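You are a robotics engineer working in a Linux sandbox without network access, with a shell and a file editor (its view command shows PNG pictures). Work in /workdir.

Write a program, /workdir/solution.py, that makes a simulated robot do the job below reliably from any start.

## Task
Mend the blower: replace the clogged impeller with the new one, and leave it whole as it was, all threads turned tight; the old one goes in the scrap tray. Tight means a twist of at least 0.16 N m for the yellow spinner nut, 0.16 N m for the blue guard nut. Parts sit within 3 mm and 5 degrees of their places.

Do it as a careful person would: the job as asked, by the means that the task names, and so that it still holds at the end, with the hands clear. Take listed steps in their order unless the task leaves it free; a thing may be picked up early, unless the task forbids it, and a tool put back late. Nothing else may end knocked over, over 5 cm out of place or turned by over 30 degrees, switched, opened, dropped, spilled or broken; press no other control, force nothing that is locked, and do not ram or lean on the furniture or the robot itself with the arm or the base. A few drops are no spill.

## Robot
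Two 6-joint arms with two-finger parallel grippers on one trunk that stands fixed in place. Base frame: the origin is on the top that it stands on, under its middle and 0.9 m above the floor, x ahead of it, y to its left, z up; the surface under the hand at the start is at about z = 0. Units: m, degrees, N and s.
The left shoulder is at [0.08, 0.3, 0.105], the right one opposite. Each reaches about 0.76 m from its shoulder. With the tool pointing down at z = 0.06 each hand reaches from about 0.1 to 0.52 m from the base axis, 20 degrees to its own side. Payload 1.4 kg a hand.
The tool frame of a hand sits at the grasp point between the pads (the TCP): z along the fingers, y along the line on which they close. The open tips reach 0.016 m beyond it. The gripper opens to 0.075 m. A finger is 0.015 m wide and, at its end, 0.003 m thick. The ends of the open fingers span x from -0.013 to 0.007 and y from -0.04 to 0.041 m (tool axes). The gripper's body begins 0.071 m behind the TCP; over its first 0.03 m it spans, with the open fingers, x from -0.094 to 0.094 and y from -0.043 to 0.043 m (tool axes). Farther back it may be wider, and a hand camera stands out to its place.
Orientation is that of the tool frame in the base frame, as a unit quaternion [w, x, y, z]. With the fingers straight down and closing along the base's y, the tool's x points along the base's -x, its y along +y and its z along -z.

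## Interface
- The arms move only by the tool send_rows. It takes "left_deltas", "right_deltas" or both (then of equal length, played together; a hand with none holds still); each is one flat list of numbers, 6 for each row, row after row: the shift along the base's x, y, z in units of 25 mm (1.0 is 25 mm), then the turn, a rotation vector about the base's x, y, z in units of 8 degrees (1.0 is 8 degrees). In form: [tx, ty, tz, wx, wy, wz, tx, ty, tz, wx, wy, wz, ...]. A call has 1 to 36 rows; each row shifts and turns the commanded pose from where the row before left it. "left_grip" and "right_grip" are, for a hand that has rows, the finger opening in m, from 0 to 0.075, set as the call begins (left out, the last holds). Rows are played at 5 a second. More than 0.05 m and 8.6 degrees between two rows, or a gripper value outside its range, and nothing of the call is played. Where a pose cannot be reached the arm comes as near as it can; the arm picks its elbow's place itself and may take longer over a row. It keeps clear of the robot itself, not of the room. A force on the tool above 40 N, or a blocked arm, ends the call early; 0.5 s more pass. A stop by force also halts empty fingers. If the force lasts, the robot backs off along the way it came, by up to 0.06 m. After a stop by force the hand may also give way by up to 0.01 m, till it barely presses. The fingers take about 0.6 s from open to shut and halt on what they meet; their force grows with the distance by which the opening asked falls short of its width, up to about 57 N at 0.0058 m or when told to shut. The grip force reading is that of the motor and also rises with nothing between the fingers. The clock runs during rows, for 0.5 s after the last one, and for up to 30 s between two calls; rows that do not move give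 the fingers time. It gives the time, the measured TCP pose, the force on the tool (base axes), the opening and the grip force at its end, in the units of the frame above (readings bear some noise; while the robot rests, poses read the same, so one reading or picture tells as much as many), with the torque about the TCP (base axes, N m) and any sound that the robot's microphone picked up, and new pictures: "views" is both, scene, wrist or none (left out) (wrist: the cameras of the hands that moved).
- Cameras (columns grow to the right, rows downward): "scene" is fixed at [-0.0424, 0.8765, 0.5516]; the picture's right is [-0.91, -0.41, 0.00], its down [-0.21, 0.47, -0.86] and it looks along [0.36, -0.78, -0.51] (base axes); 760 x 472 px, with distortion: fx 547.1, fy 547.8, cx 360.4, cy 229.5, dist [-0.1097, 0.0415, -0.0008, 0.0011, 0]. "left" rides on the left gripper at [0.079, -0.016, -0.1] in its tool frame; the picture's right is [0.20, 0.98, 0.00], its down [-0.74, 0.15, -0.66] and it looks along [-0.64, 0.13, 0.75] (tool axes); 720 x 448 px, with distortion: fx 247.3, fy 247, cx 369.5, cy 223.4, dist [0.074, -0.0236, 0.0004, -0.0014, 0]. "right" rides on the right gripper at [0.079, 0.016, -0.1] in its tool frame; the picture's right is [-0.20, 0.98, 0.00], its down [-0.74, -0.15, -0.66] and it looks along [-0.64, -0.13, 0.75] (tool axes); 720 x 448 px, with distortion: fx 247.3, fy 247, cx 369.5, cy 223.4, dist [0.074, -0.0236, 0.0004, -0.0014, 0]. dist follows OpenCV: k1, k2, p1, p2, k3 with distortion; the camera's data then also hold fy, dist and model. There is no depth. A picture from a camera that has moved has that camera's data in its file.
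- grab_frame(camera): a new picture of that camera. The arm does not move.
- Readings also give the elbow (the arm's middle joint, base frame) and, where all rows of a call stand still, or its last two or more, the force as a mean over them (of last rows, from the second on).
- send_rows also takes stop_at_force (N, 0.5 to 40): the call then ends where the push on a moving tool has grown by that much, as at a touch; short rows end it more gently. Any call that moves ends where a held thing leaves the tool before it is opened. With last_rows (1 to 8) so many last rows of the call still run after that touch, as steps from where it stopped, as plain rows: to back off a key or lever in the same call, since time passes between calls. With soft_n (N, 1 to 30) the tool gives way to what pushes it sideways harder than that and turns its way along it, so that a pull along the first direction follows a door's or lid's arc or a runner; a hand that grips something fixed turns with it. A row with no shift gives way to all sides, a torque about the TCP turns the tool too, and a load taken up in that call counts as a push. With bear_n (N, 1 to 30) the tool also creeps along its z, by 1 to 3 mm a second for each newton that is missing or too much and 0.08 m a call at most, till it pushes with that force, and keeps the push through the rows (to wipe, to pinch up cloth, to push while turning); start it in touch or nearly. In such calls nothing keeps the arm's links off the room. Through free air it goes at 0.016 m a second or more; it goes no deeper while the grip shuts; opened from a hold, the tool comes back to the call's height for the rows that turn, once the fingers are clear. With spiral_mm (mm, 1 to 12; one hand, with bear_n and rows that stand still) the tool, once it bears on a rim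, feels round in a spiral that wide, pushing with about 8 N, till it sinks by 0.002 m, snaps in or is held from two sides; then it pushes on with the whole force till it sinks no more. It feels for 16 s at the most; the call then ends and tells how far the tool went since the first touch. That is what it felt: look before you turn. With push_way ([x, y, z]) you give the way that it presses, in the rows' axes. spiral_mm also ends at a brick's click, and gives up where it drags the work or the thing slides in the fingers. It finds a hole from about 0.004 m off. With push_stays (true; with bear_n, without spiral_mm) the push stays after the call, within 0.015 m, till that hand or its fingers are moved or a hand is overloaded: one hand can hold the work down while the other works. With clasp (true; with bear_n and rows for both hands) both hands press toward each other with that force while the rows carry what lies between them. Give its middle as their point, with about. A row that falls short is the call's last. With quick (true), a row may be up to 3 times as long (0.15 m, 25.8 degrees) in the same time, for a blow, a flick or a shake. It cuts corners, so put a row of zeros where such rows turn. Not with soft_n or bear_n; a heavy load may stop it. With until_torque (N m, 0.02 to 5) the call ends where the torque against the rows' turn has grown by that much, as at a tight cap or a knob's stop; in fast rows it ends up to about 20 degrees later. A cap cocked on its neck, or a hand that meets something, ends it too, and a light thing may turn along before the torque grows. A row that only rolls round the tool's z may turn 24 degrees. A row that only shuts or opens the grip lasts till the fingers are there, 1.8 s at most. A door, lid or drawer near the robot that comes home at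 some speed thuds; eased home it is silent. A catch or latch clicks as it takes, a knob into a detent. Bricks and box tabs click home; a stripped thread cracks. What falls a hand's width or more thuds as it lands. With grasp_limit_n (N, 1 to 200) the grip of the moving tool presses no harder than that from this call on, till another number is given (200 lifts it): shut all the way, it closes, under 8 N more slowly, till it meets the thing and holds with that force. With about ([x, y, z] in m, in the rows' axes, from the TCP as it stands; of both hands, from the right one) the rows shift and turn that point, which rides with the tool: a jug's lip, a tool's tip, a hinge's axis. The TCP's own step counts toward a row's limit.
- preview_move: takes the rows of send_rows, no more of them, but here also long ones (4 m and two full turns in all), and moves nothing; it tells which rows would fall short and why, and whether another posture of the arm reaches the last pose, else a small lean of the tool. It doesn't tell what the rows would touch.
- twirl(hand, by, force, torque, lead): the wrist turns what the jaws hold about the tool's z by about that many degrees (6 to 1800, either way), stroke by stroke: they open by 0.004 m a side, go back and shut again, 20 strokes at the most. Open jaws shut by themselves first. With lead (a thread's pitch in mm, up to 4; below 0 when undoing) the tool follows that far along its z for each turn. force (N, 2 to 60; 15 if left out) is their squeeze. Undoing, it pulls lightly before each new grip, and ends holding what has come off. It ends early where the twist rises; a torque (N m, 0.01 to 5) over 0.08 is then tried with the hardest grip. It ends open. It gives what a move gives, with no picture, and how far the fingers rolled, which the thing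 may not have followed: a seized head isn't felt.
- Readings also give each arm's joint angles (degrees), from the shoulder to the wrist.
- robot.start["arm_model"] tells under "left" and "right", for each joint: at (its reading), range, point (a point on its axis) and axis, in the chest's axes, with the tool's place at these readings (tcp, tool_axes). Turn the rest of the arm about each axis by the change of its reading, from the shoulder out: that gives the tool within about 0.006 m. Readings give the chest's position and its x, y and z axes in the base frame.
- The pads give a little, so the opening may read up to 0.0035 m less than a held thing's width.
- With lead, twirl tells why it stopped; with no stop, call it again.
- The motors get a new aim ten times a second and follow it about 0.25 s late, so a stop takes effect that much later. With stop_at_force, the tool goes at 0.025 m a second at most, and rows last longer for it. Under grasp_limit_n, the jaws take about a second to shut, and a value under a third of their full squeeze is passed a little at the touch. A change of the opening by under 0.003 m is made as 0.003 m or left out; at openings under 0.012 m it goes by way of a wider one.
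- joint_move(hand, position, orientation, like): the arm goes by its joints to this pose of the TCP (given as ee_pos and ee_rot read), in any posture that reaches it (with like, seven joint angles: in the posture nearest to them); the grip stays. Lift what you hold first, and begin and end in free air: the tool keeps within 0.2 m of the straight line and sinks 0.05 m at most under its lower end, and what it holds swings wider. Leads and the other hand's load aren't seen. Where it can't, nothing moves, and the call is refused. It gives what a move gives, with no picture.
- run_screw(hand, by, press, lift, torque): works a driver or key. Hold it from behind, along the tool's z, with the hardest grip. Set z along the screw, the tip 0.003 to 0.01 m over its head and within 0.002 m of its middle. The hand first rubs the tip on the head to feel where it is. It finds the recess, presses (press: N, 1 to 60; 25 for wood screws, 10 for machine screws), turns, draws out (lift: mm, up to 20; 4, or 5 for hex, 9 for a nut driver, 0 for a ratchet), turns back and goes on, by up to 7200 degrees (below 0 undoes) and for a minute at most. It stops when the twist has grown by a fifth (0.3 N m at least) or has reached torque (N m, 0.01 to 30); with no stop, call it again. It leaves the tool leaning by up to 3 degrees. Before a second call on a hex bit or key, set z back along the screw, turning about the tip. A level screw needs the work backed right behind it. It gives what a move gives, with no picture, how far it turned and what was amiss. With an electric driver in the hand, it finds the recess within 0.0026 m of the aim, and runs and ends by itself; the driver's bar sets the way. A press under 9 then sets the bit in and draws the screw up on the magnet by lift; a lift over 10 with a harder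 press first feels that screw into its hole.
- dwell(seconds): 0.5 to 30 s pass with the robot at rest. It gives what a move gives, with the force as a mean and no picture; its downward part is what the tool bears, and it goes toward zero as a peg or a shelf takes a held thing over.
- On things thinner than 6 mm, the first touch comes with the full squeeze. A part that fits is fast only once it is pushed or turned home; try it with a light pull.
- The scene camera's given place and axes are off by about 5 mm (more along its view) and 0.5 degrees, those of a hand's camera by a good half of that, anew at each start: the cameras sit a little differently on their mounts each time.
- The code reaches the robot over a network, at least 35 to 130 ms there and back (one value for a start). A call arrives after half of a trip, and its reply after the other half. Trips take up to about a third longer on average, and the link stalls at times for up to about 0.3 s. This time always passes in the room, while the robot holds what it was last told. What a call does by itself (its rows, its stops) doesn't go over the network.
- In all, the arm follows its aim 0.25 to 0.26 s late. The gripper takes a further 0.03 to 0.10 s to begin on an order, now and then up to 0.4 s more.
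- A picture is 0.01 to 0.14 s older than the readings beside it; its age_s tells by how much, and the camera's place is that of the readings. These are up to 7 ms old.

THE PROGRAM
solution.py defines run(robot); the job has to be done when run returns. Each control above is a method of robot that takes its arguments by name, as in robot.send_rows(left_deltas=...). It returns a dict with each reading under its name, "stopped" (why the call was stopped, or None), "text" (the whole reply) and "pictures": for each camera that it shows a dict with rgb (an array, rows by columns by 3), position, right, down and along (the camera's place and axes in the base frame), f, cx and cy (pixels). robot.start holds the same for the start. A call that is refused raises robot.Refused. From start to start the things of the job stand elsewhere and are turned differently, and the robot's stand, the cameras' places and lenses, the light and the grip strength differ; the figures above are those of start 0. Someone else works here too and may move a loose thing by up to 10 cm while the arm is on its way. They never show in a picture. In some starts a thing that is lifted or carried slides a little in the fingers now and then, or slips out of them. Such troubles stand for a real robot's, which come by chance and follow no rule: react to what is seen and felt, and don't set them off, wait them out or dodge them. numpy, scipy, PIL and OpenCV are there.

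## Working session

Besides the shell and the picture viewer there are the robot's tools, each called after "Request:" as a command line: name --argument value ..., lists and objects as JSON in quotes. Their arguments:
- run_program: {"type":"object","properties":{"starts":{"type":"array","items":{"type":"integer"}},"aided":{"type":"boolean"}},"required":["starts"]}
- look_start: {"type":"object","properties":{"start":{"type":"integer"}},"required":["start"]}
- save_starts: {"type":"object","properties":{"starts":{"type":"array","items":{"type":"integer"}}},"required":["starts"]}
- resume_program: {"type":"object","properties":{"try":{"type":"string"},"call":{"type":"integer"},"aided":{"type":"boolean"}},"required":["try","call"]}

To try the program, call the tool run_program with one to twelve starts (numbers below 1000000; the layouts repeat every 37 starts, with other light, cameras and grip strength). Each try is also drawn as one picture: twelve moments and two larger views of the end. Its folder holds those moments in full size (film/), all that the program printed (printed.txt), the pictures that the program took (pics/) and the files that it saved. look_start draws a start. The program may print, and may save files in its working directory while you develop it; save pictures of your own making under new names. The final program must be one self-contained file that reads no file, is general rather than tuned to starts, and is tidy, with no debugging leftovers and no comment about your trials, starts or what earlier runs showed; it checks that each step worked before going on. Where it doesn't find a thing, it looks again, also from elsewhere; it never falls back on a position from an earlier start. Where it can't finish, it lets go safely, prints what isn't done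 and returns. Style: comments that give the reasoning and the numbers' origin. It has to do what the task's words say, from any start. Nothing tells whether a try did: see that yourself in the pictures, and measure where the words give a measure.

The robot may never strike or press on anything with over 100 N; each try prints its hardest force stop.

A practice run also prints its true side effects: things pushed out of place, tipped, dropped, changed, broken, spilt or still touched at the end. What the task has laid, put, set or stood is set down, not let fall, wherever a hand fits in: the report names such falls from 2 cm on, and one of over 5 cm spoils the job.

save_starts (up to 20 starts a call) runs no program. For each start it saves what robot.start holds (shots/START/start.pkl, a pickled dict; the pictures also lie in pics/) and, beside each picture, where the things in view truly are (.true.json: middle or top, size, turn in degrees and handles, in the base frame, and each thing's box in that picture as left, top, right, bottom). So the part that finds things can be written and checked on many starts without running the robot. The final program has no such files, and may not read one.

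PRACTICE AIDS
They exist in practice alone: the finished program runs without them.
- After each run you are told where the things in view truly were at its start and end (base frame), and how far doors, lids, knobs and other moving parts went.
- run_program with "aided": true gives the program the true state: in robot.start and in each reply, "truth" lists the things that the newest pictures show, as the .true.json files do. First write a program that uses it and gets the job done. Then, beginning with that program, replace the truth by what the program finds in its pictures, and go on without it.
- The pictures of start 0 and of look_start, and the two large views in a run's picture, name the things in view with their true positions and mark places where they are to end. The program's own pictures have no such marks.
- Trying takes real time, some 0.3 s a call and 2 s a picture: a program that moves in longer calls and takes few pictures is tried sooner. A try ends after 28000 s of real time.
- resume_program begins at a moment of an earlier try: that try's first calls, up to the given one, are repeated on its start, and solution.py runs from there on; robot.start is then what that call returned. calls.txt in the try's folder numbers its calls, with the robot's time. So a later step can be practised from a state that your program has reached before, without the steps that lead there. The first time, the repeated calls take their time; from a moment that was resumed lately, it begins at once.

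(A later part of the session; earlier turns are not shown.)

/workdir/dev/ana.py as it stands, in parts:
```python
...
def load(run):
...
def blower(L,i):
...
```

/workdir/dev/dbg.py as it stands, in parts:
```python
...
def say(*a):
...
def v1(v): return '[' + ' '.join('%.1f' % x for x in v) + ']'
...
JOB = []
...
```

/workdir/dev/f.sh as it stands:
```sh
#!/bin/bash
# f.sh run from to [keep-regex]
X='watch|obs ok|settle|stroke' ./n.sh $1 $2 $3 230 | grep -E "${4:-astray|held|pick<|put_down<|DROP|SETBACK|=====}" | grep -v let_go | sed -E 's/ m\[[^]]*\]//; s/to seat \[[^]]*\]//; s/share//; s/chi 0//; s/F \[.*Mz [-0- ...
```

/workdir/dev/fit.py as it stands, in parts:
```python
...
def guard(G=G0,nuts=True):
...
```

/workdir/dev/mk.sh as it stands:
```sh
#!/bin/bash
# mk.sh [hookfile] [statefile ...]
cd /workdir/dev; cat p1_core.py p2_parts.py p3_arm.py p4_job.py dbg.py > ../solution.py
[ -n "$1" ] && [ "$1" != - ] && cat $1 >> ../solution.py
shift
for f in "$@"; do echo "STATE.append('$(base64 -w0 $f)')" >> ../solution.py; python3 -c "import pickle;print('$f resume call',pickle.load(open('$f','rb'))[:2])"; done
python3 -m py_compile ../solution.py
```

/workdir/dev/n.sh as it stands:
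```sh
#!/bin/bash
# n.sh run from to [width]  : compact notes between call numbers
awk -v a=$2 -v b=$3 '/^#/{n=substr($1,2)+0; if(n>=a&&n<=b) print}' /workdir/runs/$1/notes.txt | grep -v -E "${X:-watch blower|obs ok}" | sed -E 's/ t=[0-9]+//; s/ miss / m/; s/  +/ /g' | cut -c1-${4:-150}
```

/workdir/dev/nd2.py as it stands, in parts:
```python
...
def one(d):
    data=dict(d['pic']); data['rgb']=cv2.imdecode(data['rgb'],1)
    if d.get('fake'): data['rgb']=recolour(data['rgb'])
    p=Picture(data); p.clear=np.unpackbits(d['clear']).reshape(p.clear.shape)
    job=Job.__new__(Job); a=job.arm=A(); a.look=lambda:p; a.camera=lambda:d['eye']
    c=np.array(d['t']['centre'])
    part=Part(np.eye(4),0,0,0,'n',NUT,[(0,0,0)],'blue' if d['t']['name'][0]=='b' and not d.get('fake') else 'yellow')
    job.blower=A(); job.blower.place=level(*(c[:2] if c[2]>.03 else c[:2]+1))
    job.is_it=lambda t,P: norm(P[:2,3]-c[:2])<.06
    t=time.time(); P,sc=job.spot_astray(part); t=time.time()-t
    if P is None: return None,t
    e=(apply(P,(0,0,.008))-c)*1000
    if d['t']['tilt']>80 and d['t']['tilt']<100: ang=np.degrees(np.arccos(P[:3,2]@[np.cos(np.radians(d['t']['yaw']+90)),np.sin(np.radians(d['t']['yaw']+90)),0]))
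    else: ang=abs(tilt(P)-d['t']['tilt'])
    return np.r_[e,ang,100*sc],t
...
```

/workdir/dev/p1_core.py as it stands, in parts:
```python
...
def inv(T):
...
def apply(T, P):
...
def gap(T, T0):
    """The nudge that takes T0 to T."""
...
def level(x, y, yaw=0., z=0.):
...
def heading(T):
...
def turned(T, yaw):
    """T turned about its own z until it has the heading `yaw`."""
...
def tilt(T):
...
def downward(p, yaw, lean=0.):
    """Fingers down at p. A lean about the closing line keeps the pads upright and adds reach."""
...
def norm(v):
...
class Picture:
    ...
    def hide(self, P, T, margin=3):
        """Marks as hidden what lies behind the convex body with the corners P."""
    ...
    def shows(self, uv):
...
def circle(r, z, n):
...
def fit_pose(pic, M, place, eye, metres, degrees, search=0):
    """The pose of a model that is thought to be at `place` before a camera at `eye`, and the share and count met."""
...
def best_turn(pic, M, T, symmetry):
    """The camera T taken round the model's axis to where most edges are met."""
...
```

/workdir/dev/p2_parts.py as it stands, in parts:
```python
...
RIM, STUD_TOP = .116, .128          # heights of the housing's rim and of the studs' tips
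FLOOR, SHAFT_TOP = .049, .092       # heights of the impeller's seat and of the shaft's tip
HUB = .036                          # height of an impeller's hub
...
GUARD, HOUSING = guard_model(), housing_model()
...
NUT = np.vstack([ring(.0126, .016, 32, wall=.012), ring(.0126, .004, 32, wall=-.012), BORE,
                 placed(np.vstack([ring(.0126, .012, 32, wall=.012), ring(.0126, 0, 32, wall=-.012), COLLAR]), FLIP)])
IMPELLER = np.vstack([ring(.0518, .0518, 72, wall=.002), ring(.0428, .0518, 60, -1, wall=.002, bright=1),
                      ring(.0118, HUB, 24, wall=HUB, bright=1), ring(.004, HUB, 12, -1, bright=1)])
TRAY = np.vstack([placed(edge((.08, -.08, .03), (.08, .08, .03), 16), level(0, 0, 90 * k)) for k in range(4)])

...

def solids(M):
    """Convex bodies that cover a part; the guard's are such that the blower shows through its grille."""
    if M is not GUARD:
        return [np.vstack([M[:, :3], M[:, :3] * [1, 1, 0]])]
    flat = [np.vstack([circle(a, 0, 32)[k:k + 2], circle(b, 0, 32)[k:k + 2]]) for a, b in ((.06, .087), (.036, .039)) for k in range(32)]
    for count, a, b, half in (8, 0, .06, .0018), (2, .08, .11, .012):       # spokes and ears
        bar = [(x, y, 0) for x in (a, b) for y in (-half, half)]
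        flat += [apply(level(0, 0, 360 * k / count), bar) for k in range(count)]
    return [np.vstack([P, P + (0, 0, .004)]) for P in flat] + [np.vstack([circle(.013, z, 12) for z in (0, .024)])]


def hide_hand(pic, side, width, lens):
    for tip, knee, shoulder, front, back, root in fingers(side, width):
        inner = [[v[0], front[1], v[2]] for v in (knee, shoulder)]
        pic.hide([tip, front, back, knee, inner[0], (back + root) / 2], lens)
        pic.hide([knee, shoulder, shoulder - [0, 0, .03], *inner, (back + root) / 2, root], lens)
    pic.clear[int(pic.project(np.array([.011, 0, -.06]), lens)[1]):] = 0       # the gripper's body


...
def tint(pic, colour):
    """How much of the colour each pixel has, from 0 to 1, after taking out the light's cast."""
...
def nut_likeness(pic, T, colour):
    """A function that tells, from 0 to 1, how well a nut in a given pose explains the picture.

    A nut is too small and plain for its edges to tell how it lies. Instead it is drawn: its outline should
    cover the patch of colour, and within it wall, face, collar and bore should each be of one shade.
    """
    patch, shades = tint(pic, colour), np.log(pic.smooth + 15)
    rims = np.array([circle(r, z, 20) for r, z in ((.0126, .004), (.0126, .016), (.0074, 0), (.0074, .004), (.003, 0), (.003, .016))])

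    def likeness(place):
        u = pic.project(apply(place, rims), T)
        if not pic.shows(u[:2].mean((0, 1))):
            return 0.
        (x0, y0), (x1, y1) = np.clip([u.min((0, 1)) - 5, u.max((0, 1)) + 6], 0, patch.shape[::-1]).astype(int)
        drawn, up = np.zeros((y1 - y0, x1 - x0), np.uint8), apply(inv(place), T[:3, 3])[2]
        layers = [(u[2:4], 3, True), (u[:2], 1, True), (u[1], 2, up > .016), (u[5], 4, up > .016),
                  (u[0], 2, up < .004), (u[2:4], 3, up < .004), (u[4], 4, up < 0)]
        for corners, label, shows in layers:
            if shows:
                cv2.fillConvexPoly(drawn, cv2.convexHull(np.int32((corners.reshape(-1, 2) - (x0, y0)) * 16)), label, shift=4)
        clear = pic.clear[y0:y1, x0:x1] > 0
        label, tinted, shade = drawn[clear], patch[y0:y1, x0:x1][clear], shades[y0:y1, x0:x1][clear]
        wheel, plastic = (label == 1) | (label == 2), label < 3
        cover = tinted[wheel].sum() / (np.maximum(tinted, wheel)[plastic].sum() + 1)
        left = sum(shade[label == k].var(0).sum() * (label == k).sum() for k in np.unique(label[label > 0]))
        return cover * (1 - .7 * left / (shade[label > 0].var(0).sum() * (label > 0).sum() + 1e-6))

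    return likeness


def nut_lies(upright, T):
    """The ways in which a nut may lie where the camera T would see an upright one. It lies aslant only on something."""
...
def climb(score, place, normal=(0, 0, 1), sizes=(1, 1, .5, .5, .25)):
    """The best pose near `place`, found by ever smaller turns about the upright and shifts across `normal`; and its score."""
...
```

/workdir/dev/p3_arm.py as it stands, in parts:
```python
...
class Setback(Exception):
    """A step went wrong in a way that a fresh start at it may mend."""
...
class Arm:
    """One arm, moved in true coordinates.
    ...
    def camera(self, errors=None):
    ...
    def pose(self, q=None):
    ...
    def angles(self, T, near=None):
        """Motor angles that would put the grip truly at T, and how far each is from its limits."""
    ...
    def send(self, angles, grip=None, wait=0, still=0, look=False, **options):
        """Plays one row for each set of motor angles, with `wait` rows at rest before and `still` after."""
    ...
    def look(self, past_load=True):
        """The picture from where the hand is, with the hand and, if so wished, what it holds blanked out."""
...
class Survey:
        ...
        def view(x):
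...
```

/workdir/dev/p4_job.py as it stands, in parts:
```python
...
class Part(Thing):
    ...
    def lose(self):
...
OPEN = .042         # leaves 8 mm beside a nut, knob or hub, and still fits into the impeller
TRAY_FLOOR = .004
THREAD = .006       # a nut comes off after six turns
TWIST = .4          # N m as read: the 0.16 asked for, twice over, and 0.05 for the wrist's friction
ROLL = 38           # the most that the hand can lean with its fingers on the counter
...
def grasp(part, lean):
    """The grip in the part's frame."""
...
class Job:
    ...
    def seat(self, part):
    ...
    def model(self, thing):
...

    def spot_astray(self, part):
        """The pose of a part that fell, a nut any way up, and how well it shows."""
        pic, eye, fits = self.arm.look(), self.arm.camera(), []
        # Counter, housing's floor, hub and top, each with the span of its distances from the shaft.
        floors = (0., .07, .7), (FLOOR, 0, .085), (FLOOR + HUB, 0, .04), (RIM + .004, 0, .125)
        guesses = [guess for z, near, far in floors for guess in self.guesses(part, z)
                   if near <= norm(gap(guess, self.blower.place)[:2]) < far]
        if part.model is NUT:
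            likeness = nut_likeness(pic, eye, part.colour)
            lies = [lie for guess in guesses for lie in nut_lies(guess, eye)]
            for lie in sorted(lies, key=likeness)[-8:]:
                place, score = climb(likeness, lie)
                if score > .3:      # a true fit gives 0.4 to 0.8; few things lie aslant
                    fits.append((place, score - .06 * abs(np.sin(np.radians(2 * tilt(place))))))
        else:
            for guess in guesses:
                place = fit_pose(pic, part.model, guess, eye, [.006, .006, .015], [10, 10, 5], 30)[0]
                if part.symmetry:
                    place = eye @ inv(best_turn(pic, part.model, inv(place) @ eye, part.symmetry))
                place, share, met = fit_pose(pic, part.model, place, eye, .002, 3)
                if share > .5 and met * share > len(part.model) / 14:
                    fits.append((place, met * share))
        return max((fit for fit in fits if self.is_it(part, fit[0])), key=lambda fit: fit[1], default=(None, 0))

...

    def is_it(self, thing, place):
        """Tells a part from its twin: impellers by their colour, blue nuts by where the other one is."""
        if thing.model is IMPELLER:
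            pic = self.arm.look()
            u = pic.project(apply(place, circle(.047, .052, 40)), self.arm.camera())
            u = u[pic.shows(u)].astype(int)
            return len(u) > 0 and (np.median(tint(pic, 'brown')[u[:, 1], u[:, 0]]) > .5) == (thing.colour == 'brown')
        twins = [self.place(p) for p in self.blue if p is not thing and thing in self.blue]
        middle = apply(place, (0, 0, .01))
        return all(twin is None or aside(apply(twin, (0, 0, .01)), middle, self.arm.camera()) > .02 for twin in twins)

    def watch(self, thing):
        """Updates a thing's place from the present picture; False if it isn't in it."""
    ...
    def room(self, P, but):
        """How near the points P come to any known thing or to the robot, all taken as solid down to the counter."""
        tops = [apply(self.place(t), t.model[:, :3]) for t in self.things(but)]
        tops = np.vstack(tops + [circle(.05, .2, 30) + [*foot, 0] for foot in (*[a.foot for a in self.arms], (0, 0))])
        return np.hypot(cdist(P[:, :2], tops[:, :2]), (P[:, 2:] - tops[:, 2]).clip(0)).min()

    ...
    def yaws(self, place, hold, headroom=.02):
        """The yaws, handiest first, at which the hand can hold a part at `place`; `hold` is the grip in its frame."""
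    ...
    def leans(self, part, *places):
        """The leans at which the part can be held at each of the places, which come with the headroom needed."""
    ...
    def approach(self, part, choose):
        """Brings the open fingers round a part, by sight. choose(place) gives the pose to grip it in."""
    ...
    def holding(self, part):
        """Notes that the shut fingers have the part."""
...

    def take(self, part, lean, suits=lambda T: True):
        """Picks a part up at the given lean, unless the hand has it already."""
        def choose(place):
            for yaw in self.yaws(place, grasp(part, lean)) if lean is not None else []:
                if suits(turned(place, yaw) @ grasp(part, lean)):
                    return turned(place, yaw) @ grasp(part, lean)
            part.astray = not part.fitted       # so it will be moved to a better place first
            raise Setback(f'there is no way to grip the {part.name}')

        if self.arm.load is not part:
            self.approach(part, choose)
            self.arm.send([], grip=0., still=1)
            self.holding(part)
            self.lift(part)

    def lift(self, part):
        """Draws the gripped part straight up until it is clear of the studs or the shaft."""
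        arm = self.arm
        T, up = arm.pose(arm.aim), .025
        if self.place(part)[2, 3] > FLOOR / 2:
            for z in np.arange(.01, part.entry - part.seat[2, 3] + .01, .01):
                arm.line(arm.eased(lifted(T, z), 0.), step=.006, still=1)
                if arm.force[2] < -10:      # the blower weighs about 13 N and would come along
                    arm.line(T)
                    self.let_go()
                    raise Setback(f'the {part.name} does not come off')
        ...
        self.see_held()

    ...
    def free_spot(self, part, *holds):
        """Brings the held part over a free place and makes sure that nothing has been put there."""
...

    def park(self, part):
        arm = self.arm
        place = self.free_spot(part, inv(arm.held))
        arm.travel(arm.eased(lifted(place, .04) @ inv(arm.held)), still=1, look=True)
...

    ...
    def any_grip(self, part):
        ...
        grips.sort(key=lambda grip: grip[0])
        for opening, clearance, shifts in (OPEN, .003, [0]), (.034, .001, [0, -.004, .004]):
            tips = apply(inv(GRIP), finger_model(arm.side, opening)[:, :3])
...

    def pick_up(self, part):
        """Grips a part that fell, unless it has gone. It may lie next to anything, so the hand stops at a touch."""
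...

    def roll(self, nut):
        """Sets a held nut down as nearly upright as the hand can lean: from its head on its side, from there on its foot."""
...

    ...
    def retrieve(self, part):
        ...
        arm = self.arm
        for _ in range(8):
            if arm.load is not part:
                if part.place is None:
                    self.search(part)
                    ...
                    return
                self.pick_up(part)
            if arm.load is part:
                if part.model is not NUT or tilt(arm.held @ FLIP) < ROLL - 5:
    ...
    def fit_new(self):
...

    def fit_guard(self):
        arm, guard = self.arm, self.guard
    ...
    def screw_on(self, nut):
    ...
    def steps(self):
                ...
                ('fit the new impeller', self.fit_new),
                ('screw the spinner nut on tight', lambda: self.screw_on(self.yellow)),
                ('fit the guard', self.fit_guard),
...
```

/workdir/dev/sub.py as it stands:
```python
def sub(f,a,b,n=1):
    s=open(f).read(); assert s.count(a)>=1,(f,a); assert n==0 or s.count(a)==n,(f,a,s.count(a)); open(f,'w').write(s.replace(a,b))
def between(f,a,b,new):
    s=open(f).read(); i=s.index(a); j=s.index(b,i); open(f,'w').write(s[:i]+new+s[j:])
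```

```bash
cd /workdir/dev; sed -i 's/else c\[:2\]+1))/else c[:2]+.3)); job.old=job.new=A(); job.place=lambda t:None; job.arms=[a]; a.foot=c[:2]/' nd2.py; cat > e.py <<'E'
from sub import *
f='p2_parts.py'
sub(f,"(.08, .08, .03), 16)","(.08, .08, .03), 40)")
between(f,"def solids(M):","def hide_hand(",'''def band(inner, outer, z):
    """A flat ring, cut into convex pieces."""
    return [np.vstack([circle(inner, z, 32)[k:k + 2], circle(outer, z, 32)[k:k + 2]]) for k in range(32)]


def drum(r, height):
    return np.vstack([circle(r, z, 12) for z in (0, height)])


def solids(M):
    """Convex bodies that cover a part; the guard's are such that the blower shows through its grille."""
    if M is not GUARD:
        return [np.vstack([M[:, :3], M[:, :3] * [1, 1, 0]])]
    flat = band(.06, .087, 0) + band(.036, .039, 0)
    for count, a, b, half in (8, 0, .06, .0018), (2, .08, .11, .012):       # spokes and ears
        bar = [(x, y, 0) for x in (a, b) for y in (-half, half)]
        flat += [apply(level(0, 0, 360 * k / count), bar) for k in range(count)]
    return [np.vstack([P, P + (0, 0, .004)]) for P in flat] + [drum(.013, .024)]


def top_points(M):
    """Points of a thing that lie close enough together for no finger to pass between them."""
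    return np.vstack([M[:, :3], circle(.0473, .0518, 100)]) if M is IMPELLER else M[:, :3]


''')
sub(f,"    patch, shades = tint(pic, colour), np.log(pic.smooth + 15)\n","    patch, shades, in_view = tint(pic, colour), np.log(pic.smooth + 15), pic.clear > 0\n")
sub(f,"""        if not pic.shows(u[:2].mean((0, 1))):
            return 0.
        (x0, y0), (x1, y1) = np.clip([u.min((0, 1)) - 5, u.max((0, 1)) + 6], 0, patch.shape[::-1]).astype(int)
        drawn, up""","""        (x0, y0), (x1, y1) = np.clip([u.min((0, 1)) - 5, u.max((0, 1)) + 6], 0, patch.shape[::-1]).astype(int)
        clear = in_view[y0:y1, x0:x1]
        if clear.sum() < 100:
            return 0., 0.
        drawn, up""")
sub(f,"        clear = pic.clear[y0:y1, x0:x1] > 0\n","")
sub(f,"""        return cover * (1 - .7 * left / (shade[label > 0].var(0).sum() * (label > 0).sum() + 1e-6))
""","""        return cover * (1 - .7 * left / (shade[label > 0].var(0).sum() * (label > 0).sum() + 1e-6)), shown
""")
sub(f,"""        wheel, plastic = (label == 1)""","""        shown = (label > 0).sum() / ((drawn > 0).sum() + 1)
        if shown < .4:
            return 0., 0.
        wheel, plastic = (label == 1)""")
sub(f,"how well a nut in a given pose explains the picture.","how well a nut in a given pose explains the picture, and how much of it shows.")
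f='p4_job.py'
between(f,"    def spot_astray(","    def is_it(",'''    def likeness(self, nut, z):
        """Tries poses of a nut that lies at the height z; if that is inside an impeller, hub and rim hide a part of it."""
        pic, eye = self.arm.look(), self.arm.camera()
        for place in self.place(self.old), self.place(self.new):
            if place is not None and z < place[2, 3] + HUB - .005:
                for body in band(.0428, .0518, .0518) + [drum(.012, HUB)]:
                    pic.hide(apply(place, body), eye, 1)
        return nut_likeness(pic, eye, nut.colour)

    def spot_astray(self, part):
        """The pose of a part that fell, a nut any way up, and how well it shows."""
        pic, eye, fits = self.arm.look(), self.arm.camera(), []
        # Counter, housing's floor, hub and top, each with the span of its distances from the shaft.
        for z, near, far in (0., .07, np.inf), (FLOOR, 0, .085), (FLOOR + HUB, 0, .04), (RIM + .004, 0, .125):
            guesses = [guess for guess in self.guesses(part, z) if near <= norm(gap(guess, self.blower.place)[:2]) < far
                       and min(norm(guess[:2, 3] - arm.foot) for arm in self.arms) < REACH]
            if part.model is NUT and guesses:
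                likeness = self.likeness(part, z)
                lies = [lie for guess in guesses for lie in nut_lies(guess, eye)]
                for lie in sorted(lies, key=likeness)[-6:]:
                    place, (score, shown) = climb(likeness, lie)
                    if score > .3:      # a true fit gives 0.4 to 0.8; few things lie aslant
                        fits.append((place, score - .06 * abs(np.sin(np.radians(2 * tilt(place)))), shown))
            for guess in guesses if part.model is not NUT else []:
                place = fit_pose(pic, part.model, guess, eye, [.006, .006, .015], [10, 10, 5], 30)[0]
                if part.symmetry:
                    place = eye @ inv(best_turn(pic, part.model, inv(place) @ eye, part.symmetry))
                place, share, met = fit_pose(pic, part.model, place, eye, .002, 3)
                if share > .5 and met * share > len(part.model) / 14:
                    fits.append((place, met * share, 1))
        place, score, shown = max((fit for fit in fits if self.is_it(part, fit[0])), key=lambda fit: fit[1], default=(None, 0, 0))
        return place, score * shown ** 2

    def follow(self, part):
        """Corrects the place of a fallen part as the hand closes in; False if it is no longer there.

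        A leaning hand sees a nut at a flat angle, which tells little of its distance or of how it lies.
        So the nut is only shifted across the line of sight, and only if it is in plain view.
        """
        if part.model is not NUT:
            return self.watch(part)
        likeness = self.likeness(part, apply(part.place, NUT[:, :3])[:, 2].min())
        sight = part.place[:3, 3] - self.arm.camera()[:3, 3]
        place, (score, shown) = climb(likeness, part.place, sight, (2, 2, 2, 1, 1, .5, .5, .25))
        hidden = likeness(part.place)[1] < .6
        part.place = place if score > .35 and not hidden else part.place
        return score > .1 or hidden

''')
sub(f,"place, (score, shown) = climb(likeness, part.place, sight","place, (score, _) = climb(likeness, part.place, sight")
sub(f,"TRAY_FLOOR = .004\n","TRAY_FLOOR = .004\nREACH = .55         # from an arm's foot, at the counter's height\n")
sub(f,"tops = [apply(self.place(t), t.model[:, :3]) for","tops = [apply(self.place(t), top_points(t.model)) for")
sub(f,"(.034, .001, [0, -.004, .004])","(.034, .002, [0, -.004, .004])")
sub(f,"""    def park(self, part):
        arm = self.arm
        place = self.free_spot(part, inv(arm.held))""","""    def park(self, part, *holds):
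        arm = self.arm
        place = self.free_spot(part, inv(arm.held), *holds)""")
sub(f,"""    def roll(self, nut):""",'''    def bring_out(self, nut):
        """Sets the clogged impeller on the counter with the nut that fell into it: in the housing the hand has no room to lean."""
        arm, old = self.arm, self.old
        lean = next(self.leans(old, (self.seat(old), .05)), None)
        self.approach(old, self.grip_for(old, lean, lambda T: abs(apply(inv(T), nut.place[:3, 3])[1]) < .018))
        inside = inv(turned(self.seat(old), heading(arm.pose()))) @ nut.place
        self.pick(old)
        nut.place = None
        # There the fingers reach it from over the hub, leaning toward the rim.
        self.park(old, downward((*inside[:2, 3], .016), np.degrees(np.arctan2(-inside[1, 3], -inside[0, 3])), -20))
        nut.place = old.place @ inside

    def roll(self, nut):''')
between(f,"    def take(self, part, lean","    def lift(self",'''    def grip_for(self, part, lean, suits=lambda T: True):
        """A function that gives, for the place of an upright part, the handiest grip at this lean."""
        def choose(place):
            for yaw in self.yaws(place, grasp(part, lean)) if lean is not None else []:
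                if suits(turned(place, yaw) @ grasp(part, lean)):
                    return turned(place, yaw) @ grasp(part, lean)
            part.astray = not part.fitted       # so it will be moved to a better place first
            raise Setback(f'there is no way to grip the {part.name}')

        return choose

    def pick(self, part):
        self.arm.send([], grip=0., still=1)
        self.holding(part)
        self.lift(part)

    def take(self, part, *how):
        """Picks an upright part up, unless the hand has it already."""
        if self.arm.load is not part:
            self.approach(part, self.grip_for(part, *how))
            self.pick(part)

''')
sub(f,"""                self.pick_up(part)
            if arm.load is part:""","""                if self.old.fitted and not self.guard.fitted and norm(gap(part.place, self.seat(self.old))[:3]) < .045:
                    self.bring_out(part)
                    continue
                self.pick_up(part)
            if arm.load is part:""")
E
python3 e.py; python3 t.py;  timeout 500 python3 nd2.py | cut -c1-200
```

```text
208 [347.  -90.9  57.  180.   -6. ] 0.55
    there is no way to grip the yellow nut 1.9017672538757324
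209 [ 349.6 -113.4   98.    90.   116. ] 0.47
   grip [ 348.73 -111.64   97.96] -64.0 18.999999999999996 0.042 0.05363106727600098
210 [349.2 -93.2  62.6 145.  -35. ] 0.18
    there is no way to grip the yellow nut 2.0292460918426514
211 [346.9 -91.4  57.  180.   -6. ] 0.45
    there is no way to grip the yellow nut 2.0296413898468018
212 [ 348.3 -114.9   98.    90.   128. ] 0.5
   grip [ 347.06 -113.32   97.96] -51.999999999999986 38.000000000000014 0.042 0.029214859008789062
213 None 0
214 None 0
215 None 0
('b', 0, False, False) 26 none 1 ok 23 mean [-1.56  1.2   0.    0.   67.48] sd [2.67 2.5  0.   0.   5.57] [('14_t7', 188, 29, None), ('14_t7', 214, 25, 90), ('14_10', 434, 15, 0)]
('b', 0, True, False) 26 none 0 ok 26 mean [ 5.92 -1.82 -7.    0.   67.88] sd [1.89 2.37 0.   0.   4.57] []
('b', 30, True, False) 5 none 0 ok 5 mean [ 2.49  3.3   0.36  1.   69.75] sd [1.3  0.18 0.   0.   6.69] []
('b', 30, True, True) 5 none 0 ok 5 mean [ 2.7   3.42  0.36  1.   66.52] sd [1.3  0.27 0.   0.   7.88] []
('b', 90, False, False) 37 none 0 ok 35 mean [-1.25 -0.91  1.    2.4  61.09] sd [1.61 2.18 0.   1.71 7.9 ] [('16_17', 190, 19, 178), ('16_17', 198, 16, 180)]
('b', 90, False, True) 37 none 0 ok 32 mean [-1.5  -1.29  1.    2.84 55.57] sd [1.83 2.05 0.   2.06 5.74] [('16_13', 117, 29, 169), ('16_17', 93, 19, 177), ('16_17', 96, 20, 180), ('16_17', 99, 18, 17
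('b', 180, False, False) 5 none 0 ok 5 mean [-1.84 -1.44  0.    0.   56.73] sd [2.24 1.46 0.   0.   4.91] []
('b', 180, False, True) 5 none 0 ok 5 mean [-2.38 -1.61  0.    0.   36.69] sd [2.14 1.33 0.   0.   5.18] []
('b', 180, True, False) 24 none 0 ok 24 mean [ 3.52  2.86 -1.    0.75 51.58] sd [2.66 2.06 0.   0.43 5.93] []
('b', 180, True, True) 24 none 0 ok 24 mean [ 3.53  2.79 -1.    0.75 49.65] sd [2.65 2.08 0.   0.43 6.11] []
('y', 0, False, False) 22 none 0 ok 19 mean [-2.66  1.82  0.    0.   62.22] sd [1.48 2.72 0.   0.   4.25] [('14_10', 176, 19, 0), ('14_10', 251, 18, 0), ('14_10', 252, 15, 0)]
time 0.7234394484096103
```

```bash
cd /workdir/dev; cat > e.py <<'E'
from sub import *
f='p4_job.py'
sub(f,"""        # Counter, housing's floor, hub and top, each with the span of its distances from the shaft.
        for z, near, far in (0., .07, np.inf), (FLOOR, 0, .085), (FLOOR + HUB, 0, .04), (RIM + .004, 0, .125):
""","""        # Counter, housing's floor, hub and top, each with the span of its distances from the shaft.
        for z, near, far in (0., .07, np.inf), (FLOOR, 0, .085), (FLOOR + HUB, 0, part.footprint[0, 2] / 2), (RIM + .004, 0, .125):
""")
between(f,"    def bring_out(","    def roll(",'''    def bring_out(self, nut, wheel):
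        """Sets an impeller on the counter with the nut that fell into it: in the housing the hand has no room to lean."""
        arm, lean = self.arm, next(self.leans(wheel, (self.seat(wheel), .05)), None)
        self.approach(wheel, self.grip_for(wheel, lean, lambda T: abs(apply(inv(T), nut.place[:3, 3])[1]) < .018))
        inside, nut.place = inv(turned(self.seat(wheel), heading(arm.pose()))) @ nut.place, None
        self.pick(wheel)
        # There the fingers reach it from over the hub, leaning toward the rim.
        self.park(wheel, downward((*inside[:2, 3], .016), np.degrees(np.arctan2(-inside[1, 3], -inside[0, 3])), -20))
        nut.place = wheel.place @ inside

''')
sub(f,"""                if self.old.fitted and not self.guard.fitted and norm(gap(part.place, self.seat(self.old))[:3]) < .045:
                    self.bring_out(part)
                    continue
                self.pick_up(part)
""","""                wheel = self.old if self.old.fitted else self.new
                off = gap(part.place, self.seat(wheel))
                if part is self.yellow and wheel.fitted and norm(off[:2]) < .045 and off[2] < HUB - .005:
                    self.bring_out(part, wheel)
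                else:
                    self.pick_up(part)
""")
sub(f,"""        for _ in range(8):
            if arm.load is not part:
""","""        if arm.load not in (None, part):
            self.park(arm.load)
        for _ in range(8):
            if arm.load is not part:
""")
sub(f,"""    def fit_guard(self):""","""    def fit_spinner(self):
        self.fit_new()      # once more, if it had to come out for the nut
        self.screw_on(self.yellow)

    def fit_guard(self):""")
sub(f,"lambda: self.screw_on(self.yellow)),","self.fit_spinner),")
E
python3 e.py; python3 t.py | head -12; ./mk.sh -; timeout 550 python3 fake.py 0 8 2>&1 | tail -4; cat > h_one.py <<'E'

FIRST = []
def hook(job, i):
    FIRST.append(i)
    if len(FIRST) == 1:
        for p in job.parts: p.tried = []
        job.blower.model, job.blower.footprint = HOUSING, job.blower.footprint[:2]
    return len(FIRST) > 1
E
cat > h_slip.py <<'E'

# practice hook: lets carried parts fall on the way so as to exercise the recovery
RNG = np.random.default_rng()
SLIP = dict(left=None, seen=set())
CHANCE = {2: .4, 3: .4, 4: .7, 5: .6, 6: .4, 7: .5, 8: .5, 9: .6, 10: .5, 11: .5}
_send = Arm.send
def send(arm, angles, grip=None, **k):
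    names = [f.name for f in traceback.extract_stack()]
    if arm.load and not arm.load.fitted and ('travel' in names or 'lift' in names) and len(angles):
        key = JOB[1]
        if key not in SLIP['seen']:
            SLIP['seen'].add(key); SLIP['left'] = RNG.uniform(.03, .13) if RNG.random() < CHANCE[key] else None
        if SLIP['left'] is not None:
            P = np.array([arm.pose(q)[:3, 3] for q in [arm.aim] + list(angles)])
            way = np.cumsum(np.linalg.norm(np.diff(P, axis=0), axis=1))
            if way[-1] < SLIP['left']: SLIP['left'] -= way[-1]
            else:
                n = int(np.abs(way - SLIP['left']).argmin()); SLIP['left'] = None; part = arm.load
                _send(arm, angles[:n + 1]); arm.load = None; _send(arm, angles[n + 1:n + 2], grip=.034, still=2); _send(arm, [], grip=0., still=6, look=True)
                say('DROP', part.name, 'from', v1(arm.pose()[:3, 3] * 1000), [(t['centre'], t.get('tilt')) for t in arm.reply.get('truth', []) if part.name.split()[0].replace('guard', 'inlet') in t['name'] and 'centre' in t])
                part.lose(); raise Setback('practice drop ' + part.name)
    return _send(arm, angles, grip, **k)
Arm.send = send
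E
./mk.sh h_one.py ../runs/022_start27/state_c061.bin ../runs/022_start31/state_c137.bin ../runs/022_start20/state_c205.bin
```

```text
208 [347.  -90.9  57.  180.   -6. ] 0.55
    there is no way to grip the yellow nut 1.925940990447998
209 [343.4 -92.1  60.4  35.  -43. ] 0.22
    there is no way to grip the yellow nut 1.9284167289733887
210 [349.2 -93.2  62.6 145.  -35. ] 0.18
    there is no way to grip the yellow nut 1.8169569969177246
211 [346.9 -91.4  57.  180.   -6. ] 0.45
    there is no way to grip the yellow nut 1.8161799907684326
212 [344.9 -92.3  62.6 145.  129. ] 0.25
    there is no way to grip the yellow nut 1.8515121936798096
213 None 0
214 None 0
0 ended at step 12 836.1999999999985
   cpu 9 sim 836 calls 440 pics 160 spots []
8 ended at step 12 854.199999999999
   cpu 11 sim 854 calls 451 pics 166 spots []
../runs/022_start27/state_c061.bin resume call (2, 61)
../runs/022_start31/state_c137.bin resume call (3, 137)
../runs/022_start20/state_c205.bin resume call (5, 205)
```

Request:
resume_program --try "022_start20" --call 205 --aided true

```text
start 20: the program ran to its end; ended at 1597 s after 454 calls; force stops 0; side effects: blower clogged was dropped, not set down; picture: runs/023_start20/film.png
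truly, at the start (base frame, m): spare hood blower middle [0.364, -0.121, 0.064], turned -90.0 degrees; new impeller middle [0.16, 0.14, 0.026], turned -152.0 degrees; grey inlet guard middle [0.354, -0.121, 0.128], turned -90.0 degrees; yellow spinner nut middle [0.354, -0.121, 0.093], turned -90.0 degrees; blue guard nut middle [0.354, -0.023, 0.129], turned -90.0 degrees; blue guard nut middle [0.354, -0.219, 0.129], turned -90.0 degrees; clogged impeller middle [0.354, -0.121, 0.075], turned -90.0 degrees; scrap tray top [0.331, 0.194, 0.004], turned -93.0 degrees; scrap tray middle [0.331, 0.194, 0.015], turned -93.0 degrees; measuring jug middle [0.6, 0.31, 0.073], turned 110.0 degrees; washing-up liquid middle [0.63, -0.39, 0.113], turned -80.0 degrees; dial middle [0.65, -0.3, 0.048], turned to 0.0 degrees (shut 0.0, open 355.0); kitchen timer middle [0.65, -0.3, 0.017], turned -90.0 degrees; new grease filter middle [0.34, -0.543, 0.004], its own corners [[0.162, -0.283, 0.005], [0.162, -0.805, 0.005], [0.519, -0.805, 0.005], [0.519, -0.282, 0.005]], 100% lying open; saucepan middle [0.585, 0.03, 0.067], turned -90.0 degrees; new carbon filter middle [0.328, -0.555, 0.002], its own corners [[0.149, -0.295, 0.002], [0.15, -0.817, 0.002], [0.507, -0.817, 0.002], [0.508, -0.294, 0.002]], 100% lying open
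truly, at the end (base frame, m): spare hood blower middle [0.366, -0.121, 0.064], turned -90.0 degrees; new impeller middle [0.074, 0.113, 0.026], turned -147.0 degrees; grey inlet guard middle [0.008, -0.682, 0.012], turned 158.0 degrees; blue guard nut middle [0.088, -0.589, 0.008], turned -90.0 degrees; scrap tray top [0.331, 0.195, 0.004], turned -94.0 degrees; new carbon filter middle [0.328, -0.555, 0.002], its own corners [[0.149, -0.295, 0.002], [0.15, -0.817, 0.002], [0.507, -0.817, 0.002], [0.508, -0.294, 0.002]], 100% lying open; new grease filter middle [0.34, -0.543, 0.004], its own corners [[0.162, -0.283, 0.005], [0.162, -0.805, 0.005], [0.519, -0.805, 0.005], [0.519, -0.282, 0.005]], 100% lying open; top drawer unit drawer middle [0.107, -0.727, -0.122], slid to 0.0 (shut 0.0, open 0.475)
truly, parts that move: dial turns from 0 (shut) to 355 (open) degrees: 0 at the start, 0 to 0 on the way, 0 at the end; top drawer unit drawer slides from 0 (shut) to 475 (open) mm: 0 at the start, 0 to 0 on the way, 0 at the end; second drawer unit drawer slides from 0 (shut) to 475 (open) mm: 0 at the start, 0 to 0 on the way, 0 at the end; third drawer unit drawer slides from 0 (shut) to 475 (open) mm: 0 at the start, 0 to 0 on the way, 0 at the end
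Setback: the clogged impeller left the fingers #228
Setback: the yellow nut cannot be put upright #303
Setback: the fingers met something on the way to the yellow nut #356
Setback: the yellow nut cannot be put upright #429
Setback: the yellow nut cannot be put upright #510
Setback: the yellow nut cannot be put upright #585
Setback: the yellow nut cannot be put upright #656
NOT DONE take off the spinner nut
ended at step 5 1597.3
```

Request:
resume_program --try "022_start27" --call 61 --aided true

```text
start 27: the program ran to its end; ended at 563 s after 244 calls; force stops 0; side effects: none; picture: runs/024_start27/film.png
truly, at the start (base frame, m): spare hood blower middle [0.394, 0.119, 0.064], turned -116.0 degrees; new impeller middle [0.204, 0.46, 0.026], turned 45.0 degrees; grey inlet guard middle [0.384, 0.124, 0.128], turned -116.0 degrees; yellow spinner nut middle [0.384, 0.124, 0.093], turned -116.0 degrees; blue guard nut middle [0.427, 0.212, 0.129], turned -116.0 degrees; blue guard nut middle [0.341, 0.036, 0.129], turned -116.0 degrees; clogged impeller middle [0.384, 0.124, 0.075], turned -116.0 degrees; scrap tray top [0.387, 0.482, 0.004], turned -100.0 degrees; new grease filter middle [0.39, -0.293, 0.004], its own corners [[0.212, -0.033, 0.005], [0.212, -0.555, 0.005], [0.569, -0.555, 0.005], [0.569, -0.032, 0.005]], 100% lying open; new carbon filter middle [0.378, -0.305, 0.002], its own corners [[0.199, -0.045, 0.002], [0.2, -0.567, 0.002], [0.557, -0.567, 0.002], [0.558, -0.044, 0.002]], 100% lying open; scrap tray middle [0.387, 0.482, 0.015], turned -100.0 degrees; saucepan middle [0.635, 0.28, 0.067], turned -90.0 degrees; scrubbing brush middle [0.665, -0.26, 0.042], turned -95.0 degrees; sponge middle [0.655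, -0.393, 0.016]; washing-up liquid middle [0.68, -0.14, 0.113], turned -80.0 degrees; measuring jug middle [0.65, 0.56, 0.073], turned 110.0 degrees
truly, at the end (base frame, m): spare hood blower middle [0.394, 0.12, 0.064], turned -116.0 degrees; new impeller middle [0.203, 0.459, 0.026], turned 45.0 degrees; grey inlet guard middle [0.385, 0.124, 0.128], turned -116.0 degrees; yellow spinner nut middle [0.385, 0.124, 0.093], turned -116.0 degrees; blue guard nut middle [0.193, 0.564, 0.008], turned -89.0 degrees; blue guard nut middle [0.341, 0.036, 0.129], turned -116.0 degrees; clogged impeller middle [0.385, 0.124, 0.075], turned -116.0 degrees; scrap tray top [0.387, 0.482, 0.004], turned -100.0 degrees; scrap tray middle [0.387, 0.482, 0.015], turned -100.0 degrees; top drawer unit drawer middle [0.157, -0.477, -0.122], slid to 0.0 (shut 0.0, open 0.475); new carbon filter middle [0.378, -0.305, 0.002], its own corners [[0.199, -0.045, 0.002], [0.2, -0.567, 0.002], [0.557, -0.567, 0.002], [0.558, -0.044, 0.002]], 100% lying open; new grease filter middle [0.39, -0.293, 0.004], its own corners [[0.212, -0.033, 0.005], [0.212, -0.555, 0.005], [0.569, -0.555, 0.005], [0.569, -0.032, 0.005]], 100% lying open
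truly, parts that move: top drawer unit drawer slides from 0 (shut) to 475 (open) mm: 0 at the start, 0 to 0 on the way, 0 at the end; dial turns from 0 (shut) to 355 (open) degrees: 0 at the start, 0 to 0 on the way, 0 at the end; left pan cupboard door turns from 0 (shut) to 94 (open) degrees: 0 at the start, 0 to 0 on the way, 0 at the end
Setback: the blue nut cannot be put upright #253
ended at step 3 563.4
```

Request:
resume_program --try "022_start31" --call 137 --aided true

```text
start 31: the program ran to its end; ended at 412 s after 63 calls; force stops 0; side effects: none; picture: runs/025_start31/film.png
truly, at the start (base frame, m): spare hood blower middle [0.405, 0.156, 0.064], turned -82.0 degrees; new impeller middle [0.201, 0.456, 0.026], turned 19.0 degrees; grey inlet guard middle [0.395, 0.154, 0.128], turned -82.0 degrees; yellow spinner nut middle [0.395, 0.154, 0.093], turned -82.0 degrees; blue guard nut middle [0.381, 0.251, 0.129], turned -82.0 degrees; blue guard nut middle [0.409, 0.057, 0.129], turned -82.0 degrees; clogged impeller middle [0.395, 0.154, 0.075], turned -82.0 degrees; scrap tray top [0.43, 0.445, 0.004], turned -80.0 degrees; new grease filter middle [0.39, -0.293, 0.004], its own corners [[0.212, -0.033, 0.005], [0.212, -0.555, 0.005], [0.569, -0.555, 0.005], [0.569, -0.032, 0.005]], 100% lying open; new carbon filter middle [0.378, -0.305, 0.002], its own corners [[0.199, -0.045, 0.002], [0.2, -0.567, 0.002], [0.557, -0.567, 0.002], [0.558, -0.044, 0.002]], 100% lying open; scrap tray middle [0.43, 0.445, 0.015], turned -80.0 degrees; scrubbing brush middle [0.665, -0.26, 0.042], turned -95.0 degrees; sponge middle [0.655, -0.393, 0.016]; washing-up liquid middle [0.68, -0.14, 0.113], turned -80.0 degrees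; saucepan middle [0.635, 0.28, 0.067], turned -90.0 degrees; teaspoon middle [0.05, 0.12, 0.007], turned -86.0 degrees
truly, at the end (base frame, m): spare hood blower middle [0.405, 0.156, 0.064], turned -81.0 degrees; new impeller middle [0.201, 0.456, 0.026], turned 19.0 degrees; grey inlet guard middle [0.396, 0.154, 0.128], turned -81.0 degrees; blue guard nut middle [0.329, 0.312, 0.008], turned -28.0 degrees; blue guard nut middle [0.298, 0.372, 0.008], turned -142.0 degrees; clogged impeller middle [0.395, 0.154, 0.075], turned -81.0 degrees; scrap tray top [0.43, 0.445, 0.004], turned -80.0 degrees; scrap tray middle [0.43, 0.445, 0.015], turned -80.0 degrees; saucepan middle [0.635, 0.28, 0.067], turned -90.0 degrees; teaspoon middle [0.05, 0.12, 0.007], turned -86.0 degrees; new carbon filter middle [0.378, -0.305, 0.002], its own corners [[0.199, -0.045, 0.002], [0.2, -0.567, 0.002], [0.557, -0.567, 0.002], [0.558, -0.044, 0.002]], 100% lying open; new grease filter middle [0.39, -0.293, 0.004], its own corners [[0.212, -0.033, 0.005], [0.212, -0.555, 0.005], [0.569, -0.555, 0.005], [0.569, -0.032, 0.005]], 100% lying open; measuring jug middle [0.65, 0.56, 0.073], turned 110.0 degrees
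truly, parts that move: dial turns from 0 (shut) to 355 (open) degrees: 0 at the start, 0 to 0 on the way, 0 at the end
ended at step 4 411.9
```

```bash
cd /workdir/dev; W=150 ./f.sh 023_start20 205 275 'astray|held|pick|put_down<|SETB|spot' | head -50; echo; W=150 ./f.sh 024_start27 61 150 'astray|held|pick_up|put_down<|SETB' | head -50
```

```text
#206 astray yellow nut [347.1 -90.8 65.0 180.0 18.0] 0.52 e [2.1 3.2 -3.0] yaw 18/119 tilt 180
#208 astray yellow nut [346.6 -90.4 65.0 180.0 -6.0] 0.45 e [1.6 3.6 -3.0] yaw -6/119 tilt 180
#211 astray yellow nut [339.9 -87.8 53.8 35.0 -41.0] 0.36 e [-1.6 3.2 0.4] yaw -41/119 tilt 180
#214 astray yellow nut None 0.00 
#221 pick<bring_out r [357.7 -118.6 78.5] y-49 l20  w23.0 
#222 lift<pick r [358.3 -119.3 86.6] y-49 l20  w23.0 
#223 lift<pick r [357.9 -118.8 96.5] y-49 l20  w23.0 
#224 lift<pick r [358.0 -118.9 107.3] y-49 l20  w23.0 
#225 lift<pick r [358.2 -119.0 117.3] y-49 l20  w23.0 
#226 lift<pick r [358.4 -119.1 127.5] y-49 l20  w23.0 
#227 lift<pick r [358.8 -118.7 164.0] y-49 l21  w23.0 P 
#227 held  0.72 n 50  [0.6 0.2 0.4 0.2 -0.2 -0.1]  tilt 4.3 e [2.0 2.1 0.0] yaw -49/-90 tilt 4
#228 travel<free_spot r [361.3 -118.5 200.5] y-49 l23  w0.0 stopped in row 1 (right hand): the held thing left the tool; the commanded pose is now the
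#228 !!!!! SETBACK the clogged impeller left the fingers | send<line<travel<free_spot<park
#231 astray yellow nut [351.5 -89.3 65.0 180.0 2.0] 0.54 e [3.5 1.7 -3.0] yaw 2/138 tilt 180
#233 astray yellow nut [350.7 -88.3 65.0 180.0 2.0] 0.59 e [2.7 2.7 -3.0] yaw 2/138 tilt 180
#234 travel<pick_up r [349.6 -90.8 198.7] y36 l15  w41.6 
#235 travel<pick_up r [349.8 -87.6 199.4] y-53 l12  w41.6 
#236 travel<pick_up r [351.1 -87.8 123.9] y-54 l0  w41.6 P 
#236 astray follow False [350.7 -88.3 65.0 180.0 2.0] e [2.7 2.7 -3.0] yaw 2/138 tilt 180
#238 astray yellow nut [350.6 -88.0 65.0 180.0 0.0] 0.54 e [2.6 3.0 -3.0] yaw -0/138 tilt 180
#239 astray yellow nut [350.1 -87.9 65.0 180.0 6.0] 0.53 e [2.1 3.1 -3.0] yaw 6/138 tilt 180
#240 travel<pick_up r [348.6 -86.0 199.5] y36 l15  w41.6 
#241 travel<pick_up r [349.2 -88.5 199.1] y-84 l10  w41.6 
#242 travel<pick_up r [349.9 -89.2 121.7] y-84 l0  w41.6 P 
#242 astray follow False [350.1 -87.9 65.0 180.0 6.0] e [2.1 3.1 -3.0] yaw 6/138 tilt 180
#244 astray yellow nut [351.1 -88.4 65.0 180.0 0.0] 0.60 e [3.1 2.6 -3.0] yaw -0/138 tilt 180
#245 astray yellow nut [350.7 -89.0 65.0 180.0 12.0] 0.49 e [2.7 2.0 -3.0] yaw 12/138 tilt 180
#248 spot blower [358.6 -120.0 -89.7] 59.00 e [2.8 3.3 -3.1] yaw -90/-90 tilt 0
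#248 astray yellow nut [353.5 -103.6 62.0 90.0 102.0] 0.50 e [3.9 -4.8 2.0] yaw 102/138 tilt 180
#251 astray yellow nut None 0.00 
#252 travel<pick_up r [352.0 -86.6 200.6] y-43 l12  w41.6 
#253 travel<pick_up r [351.9 -93.8 200.1] y-78 l12  w41.6 
#254 travel<pick_up r [352.4 -93.7 122.0] y-78 l0  w41.6 P 
#254 astray follow True [353.5 -103.6 62.0 90.0 102.0] e [3.9 -4.8 2.0] yaw 102/138 tilt 180
#255 pick_up<retrieve r [351.9 -92.9 122.3] y-78 l0  w41.6 
#257 pick_up<retrieve r [351.8 -94.5 84.7] y-78 l0  w41.6 P 
#257 astray follow False [353.5 -103.6 62.0 90.0 102.0] e [3.9 -4.8 2.0] yaw 102/138 tilt 180
#259 astray yellow nut [350.9 -88.3 65.0 180.0 20.0] 0.55 e [2.9 2.7 -3.0] yaw 20/138 tilt 180
#260 astray yellow nut [350.4 -87.9 65.0 180.0 6.0] 0.45 e [2.4 3.1 -3.0] yaw 6/138 tilt 180
#263 spot blower [358.7 -120.5 -89.7] 57.00 e [2.9 2.8 -2.5] yaw -90/-90 tilt 0
#263 astray yellow nut [352.0 -100.0 62.0 90.0 100.0] 0.44 e [2.7 -1.1 2.0] yaw 100/138 tilt 180
#266 astray yellow nut None 0.00 
#267 travel<pick_up r [353.9 -88.6 199.3] y-43 l12  w41.6 
#268 travel<pick_up r [351.5 -88.5 199.7] y-84 l10  w41.6 
#269 travel<pick_up r [351.2 -90.3 121.0] y-84 l0  w41.6 P 
#269 astray follow False [350.4 -87.9 65.0 180.0 6.0] e [2.4 3.1 -3.0] yaw 6/138 tilt 180
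#271 astray yellow nut [351.1 -88.8 65.0 180.0 -6.0] 0.51 e [3.1 2.2 -3.0] yaw -6/138 tilt 180
#272 astray yellow nut [350.1 -88.5 65.0 180.0 12.0] 0.49 e [2.1 2.5 -3.0] yaw 12/138 tilt 180
#275 spot blower [358.9 -119.9 -90.1] 62.00 e [2.7 3.1 -2.7] yaw -90/-90 tilt 0

#62 astray blue nut None 0.00 
#63 astray blue nut None 0.00 
#64 astray blue nut [334.9 265.9 13.0 90.0 2.0] 0.64 e [-4.1 2.2 1.0] yaw 2/94 tilt 90
#66 astray blue nut [354.1 265.1 13.0 90.0 -168.0] 0.47 e [-0.7 -0.6 1.0] yaw -168/94 tilt 90
#69 astray blue nut [336.2 261.7 13.0 90.0 2.0] 0.56 e [-2.8 -2.1 1.0] yaw 2/94 tilt 90
#70 travel<pick_up l [335.7 263.0 200.2] y72 l15  w42.0 
#71 travel<pick_up l [345.2 261.4 199.3] y17 l17  w42.0 
#72 travel<pick_up l [346.2 261.4 71.6] y17 l10  w42.0 P 
#72 astray follow True [329.5 260.5 9.1 90.0 2.0] e [-9.5 -3.3 -2.9] yaw 2/94 tilt 90
#73 pick_up<retrieve l [339.7 261.2 67.0] y17 l9  w42.0 
#75 pick_up<retrieve l [340.5 260.1 33.0] y17 l10  w42.0 P 
#75 astray follow True [327.8 261.6 8.5 90.0 2.0] e [-11.2 -2.1 -3.5] yaw 2/94 tilt 90
#76 pick_up<retrieve l [338.5 261.4 31.9] y17 l10  w42.0 
#78 pick_up<retrieve l [338.7 261.6 10.0] y17 l10  w42.0 
#79 pick_up<retrieve l [338.9 261.4 9.8] y17 l10  w24.6 
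#80 lift<pick_up l [339.2 260.9 32.7] y17 l10  w24.6 P 
#80 held  0.08 n 4  [-0.0 0.0 0.0 -0.0 0.1 -0.0]  tilt 90.2 e [-10.6 -4.9 -3.6] yaw 17/94 tilt 90
#83 put_down<roll l [181.3 575.8 26.9] y-14 l38  w24.6 
#96 astray blue nut [186.5 580.6 13.0 90.0 -30.0] 0.73 e [-5.6 4.6 1.0] yaw -30/63 tilt 90
#97 travel<pick_up l [175.7 578.2 199.8] y68 l15  w41.4 
#98 travel<pick_up l [196.8 574.9 199.3] y-29 l21  w41.4 
#99 travel<pick_up l [196.8 574.7 73.8] y-30 l19  w41.4 P 
#99 astray follow True [184.2 577.6 12.6 90.0 -24.0] e [-7.4 2.3 0.6] yaw -24/63 tilt 90
#100 pick_up<retrieve l [194.5 572.1 72.7] y-30 l19  w41.4 
#102 pick_up<retrieve l [194.0 572.6 34.1] y-30 l19  w41.4 P 
#102 astray follow True [184.2 578.0 12.6 90.0 -24.0] e [-7.4 2.7 0.6] yaw -24/63 tilt 90
#103 pick_up<retrieve l [193.6 573.3 34.6] y-30 l19  w41.4 
#104 pick_up<retrieve l [193.5 574.6 14.9] y-30 l19  w41.4 
#105 pick_up<retrieve l [195.2 577.2 14.7] y-30 l20  w23.5 
#106 lift<pick_up l [193.8 574.2 35.6] y-30 l19  w23.5 P 
#106 held  0.21 n 11  [-1.5 -0.0 -1.1 -0.0 0.4 0.1]  tilt 89.8 e [-9.9 3.2 0.6] yaw -30/58 tilt 86
#108 put_down<roll l [180.5 576.6 21.4] y-13 l38  w23.5 
#120 astray blue nut [175.4 580.9 16.0 180.0 12.0] 0.67 e [-2.6 3.9 0.0] yaw 12/50 tilt 180
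#121 travel<pick_up l [182.6 578.9 197.4] y67 l15  w42.3 
#122 travel<pick_up l [177.6 580.9 198.9] y38 l38  w42.3 
#123 travel<pick_up l [178.6 580.4 72.2] y37 l38  w42.3 P 
#123 astray follow True [177.1 582.3 19.1 180.0 40.0] e [-0.9 5.3 3.1] yaw 40/50 tilt 180
#124 pick_up<retrieve l [180.3 582.6 74.8] y37 l38  w42.3 
#126 pick_up<retrieve l [176.3 581.9 37.3] y38 l38  w42.3 P 
#126 astray follow True [177.1 582.7 19.9 180.0 50.0] e [-0.9 5.7 3.9] yaw 50/50 tilt 180
#127 pick_up<retrieve l [177.3 582.8 38.3] y38 l38  w42.3 
#128 pick_up<retrieve l [176.8 584.0 17.7] y38 l38  w42.3 
#129 pick_up<retrieve l [175.8 586.5 17.6] y38 l38  w23.2 
#130 lift<pick_up l [175.4 584.3 39.9] y38 l37  w23.2 P 
#130 held  0.61 n 33  [0.3 0.0 -1.6 -0.1 0.0 0.1]  tilt 179.4 e [-2.7 3.7 5.3] yaw 50/54 tilt 180
#133 put_down<roll l [181.8 576.3 22.2] y-13 l32  w23.2 
#147 astray blue nut [169.6 580.5 13.0 90.0 -10.0] 0.56 e [-7.5 4.1 1.0] yaw -10/74 tilt 90
#148 travel<pick_up l [185.0 579.2 197.9] y66 l15  w42.0 
#149 travel<pick_up l [182.0 579.7 198.3] y-7 l24  w42.0 
#150 travel<pick_up l [181.7 578.1 73.7] y-10 l28  w42.0 P 
```

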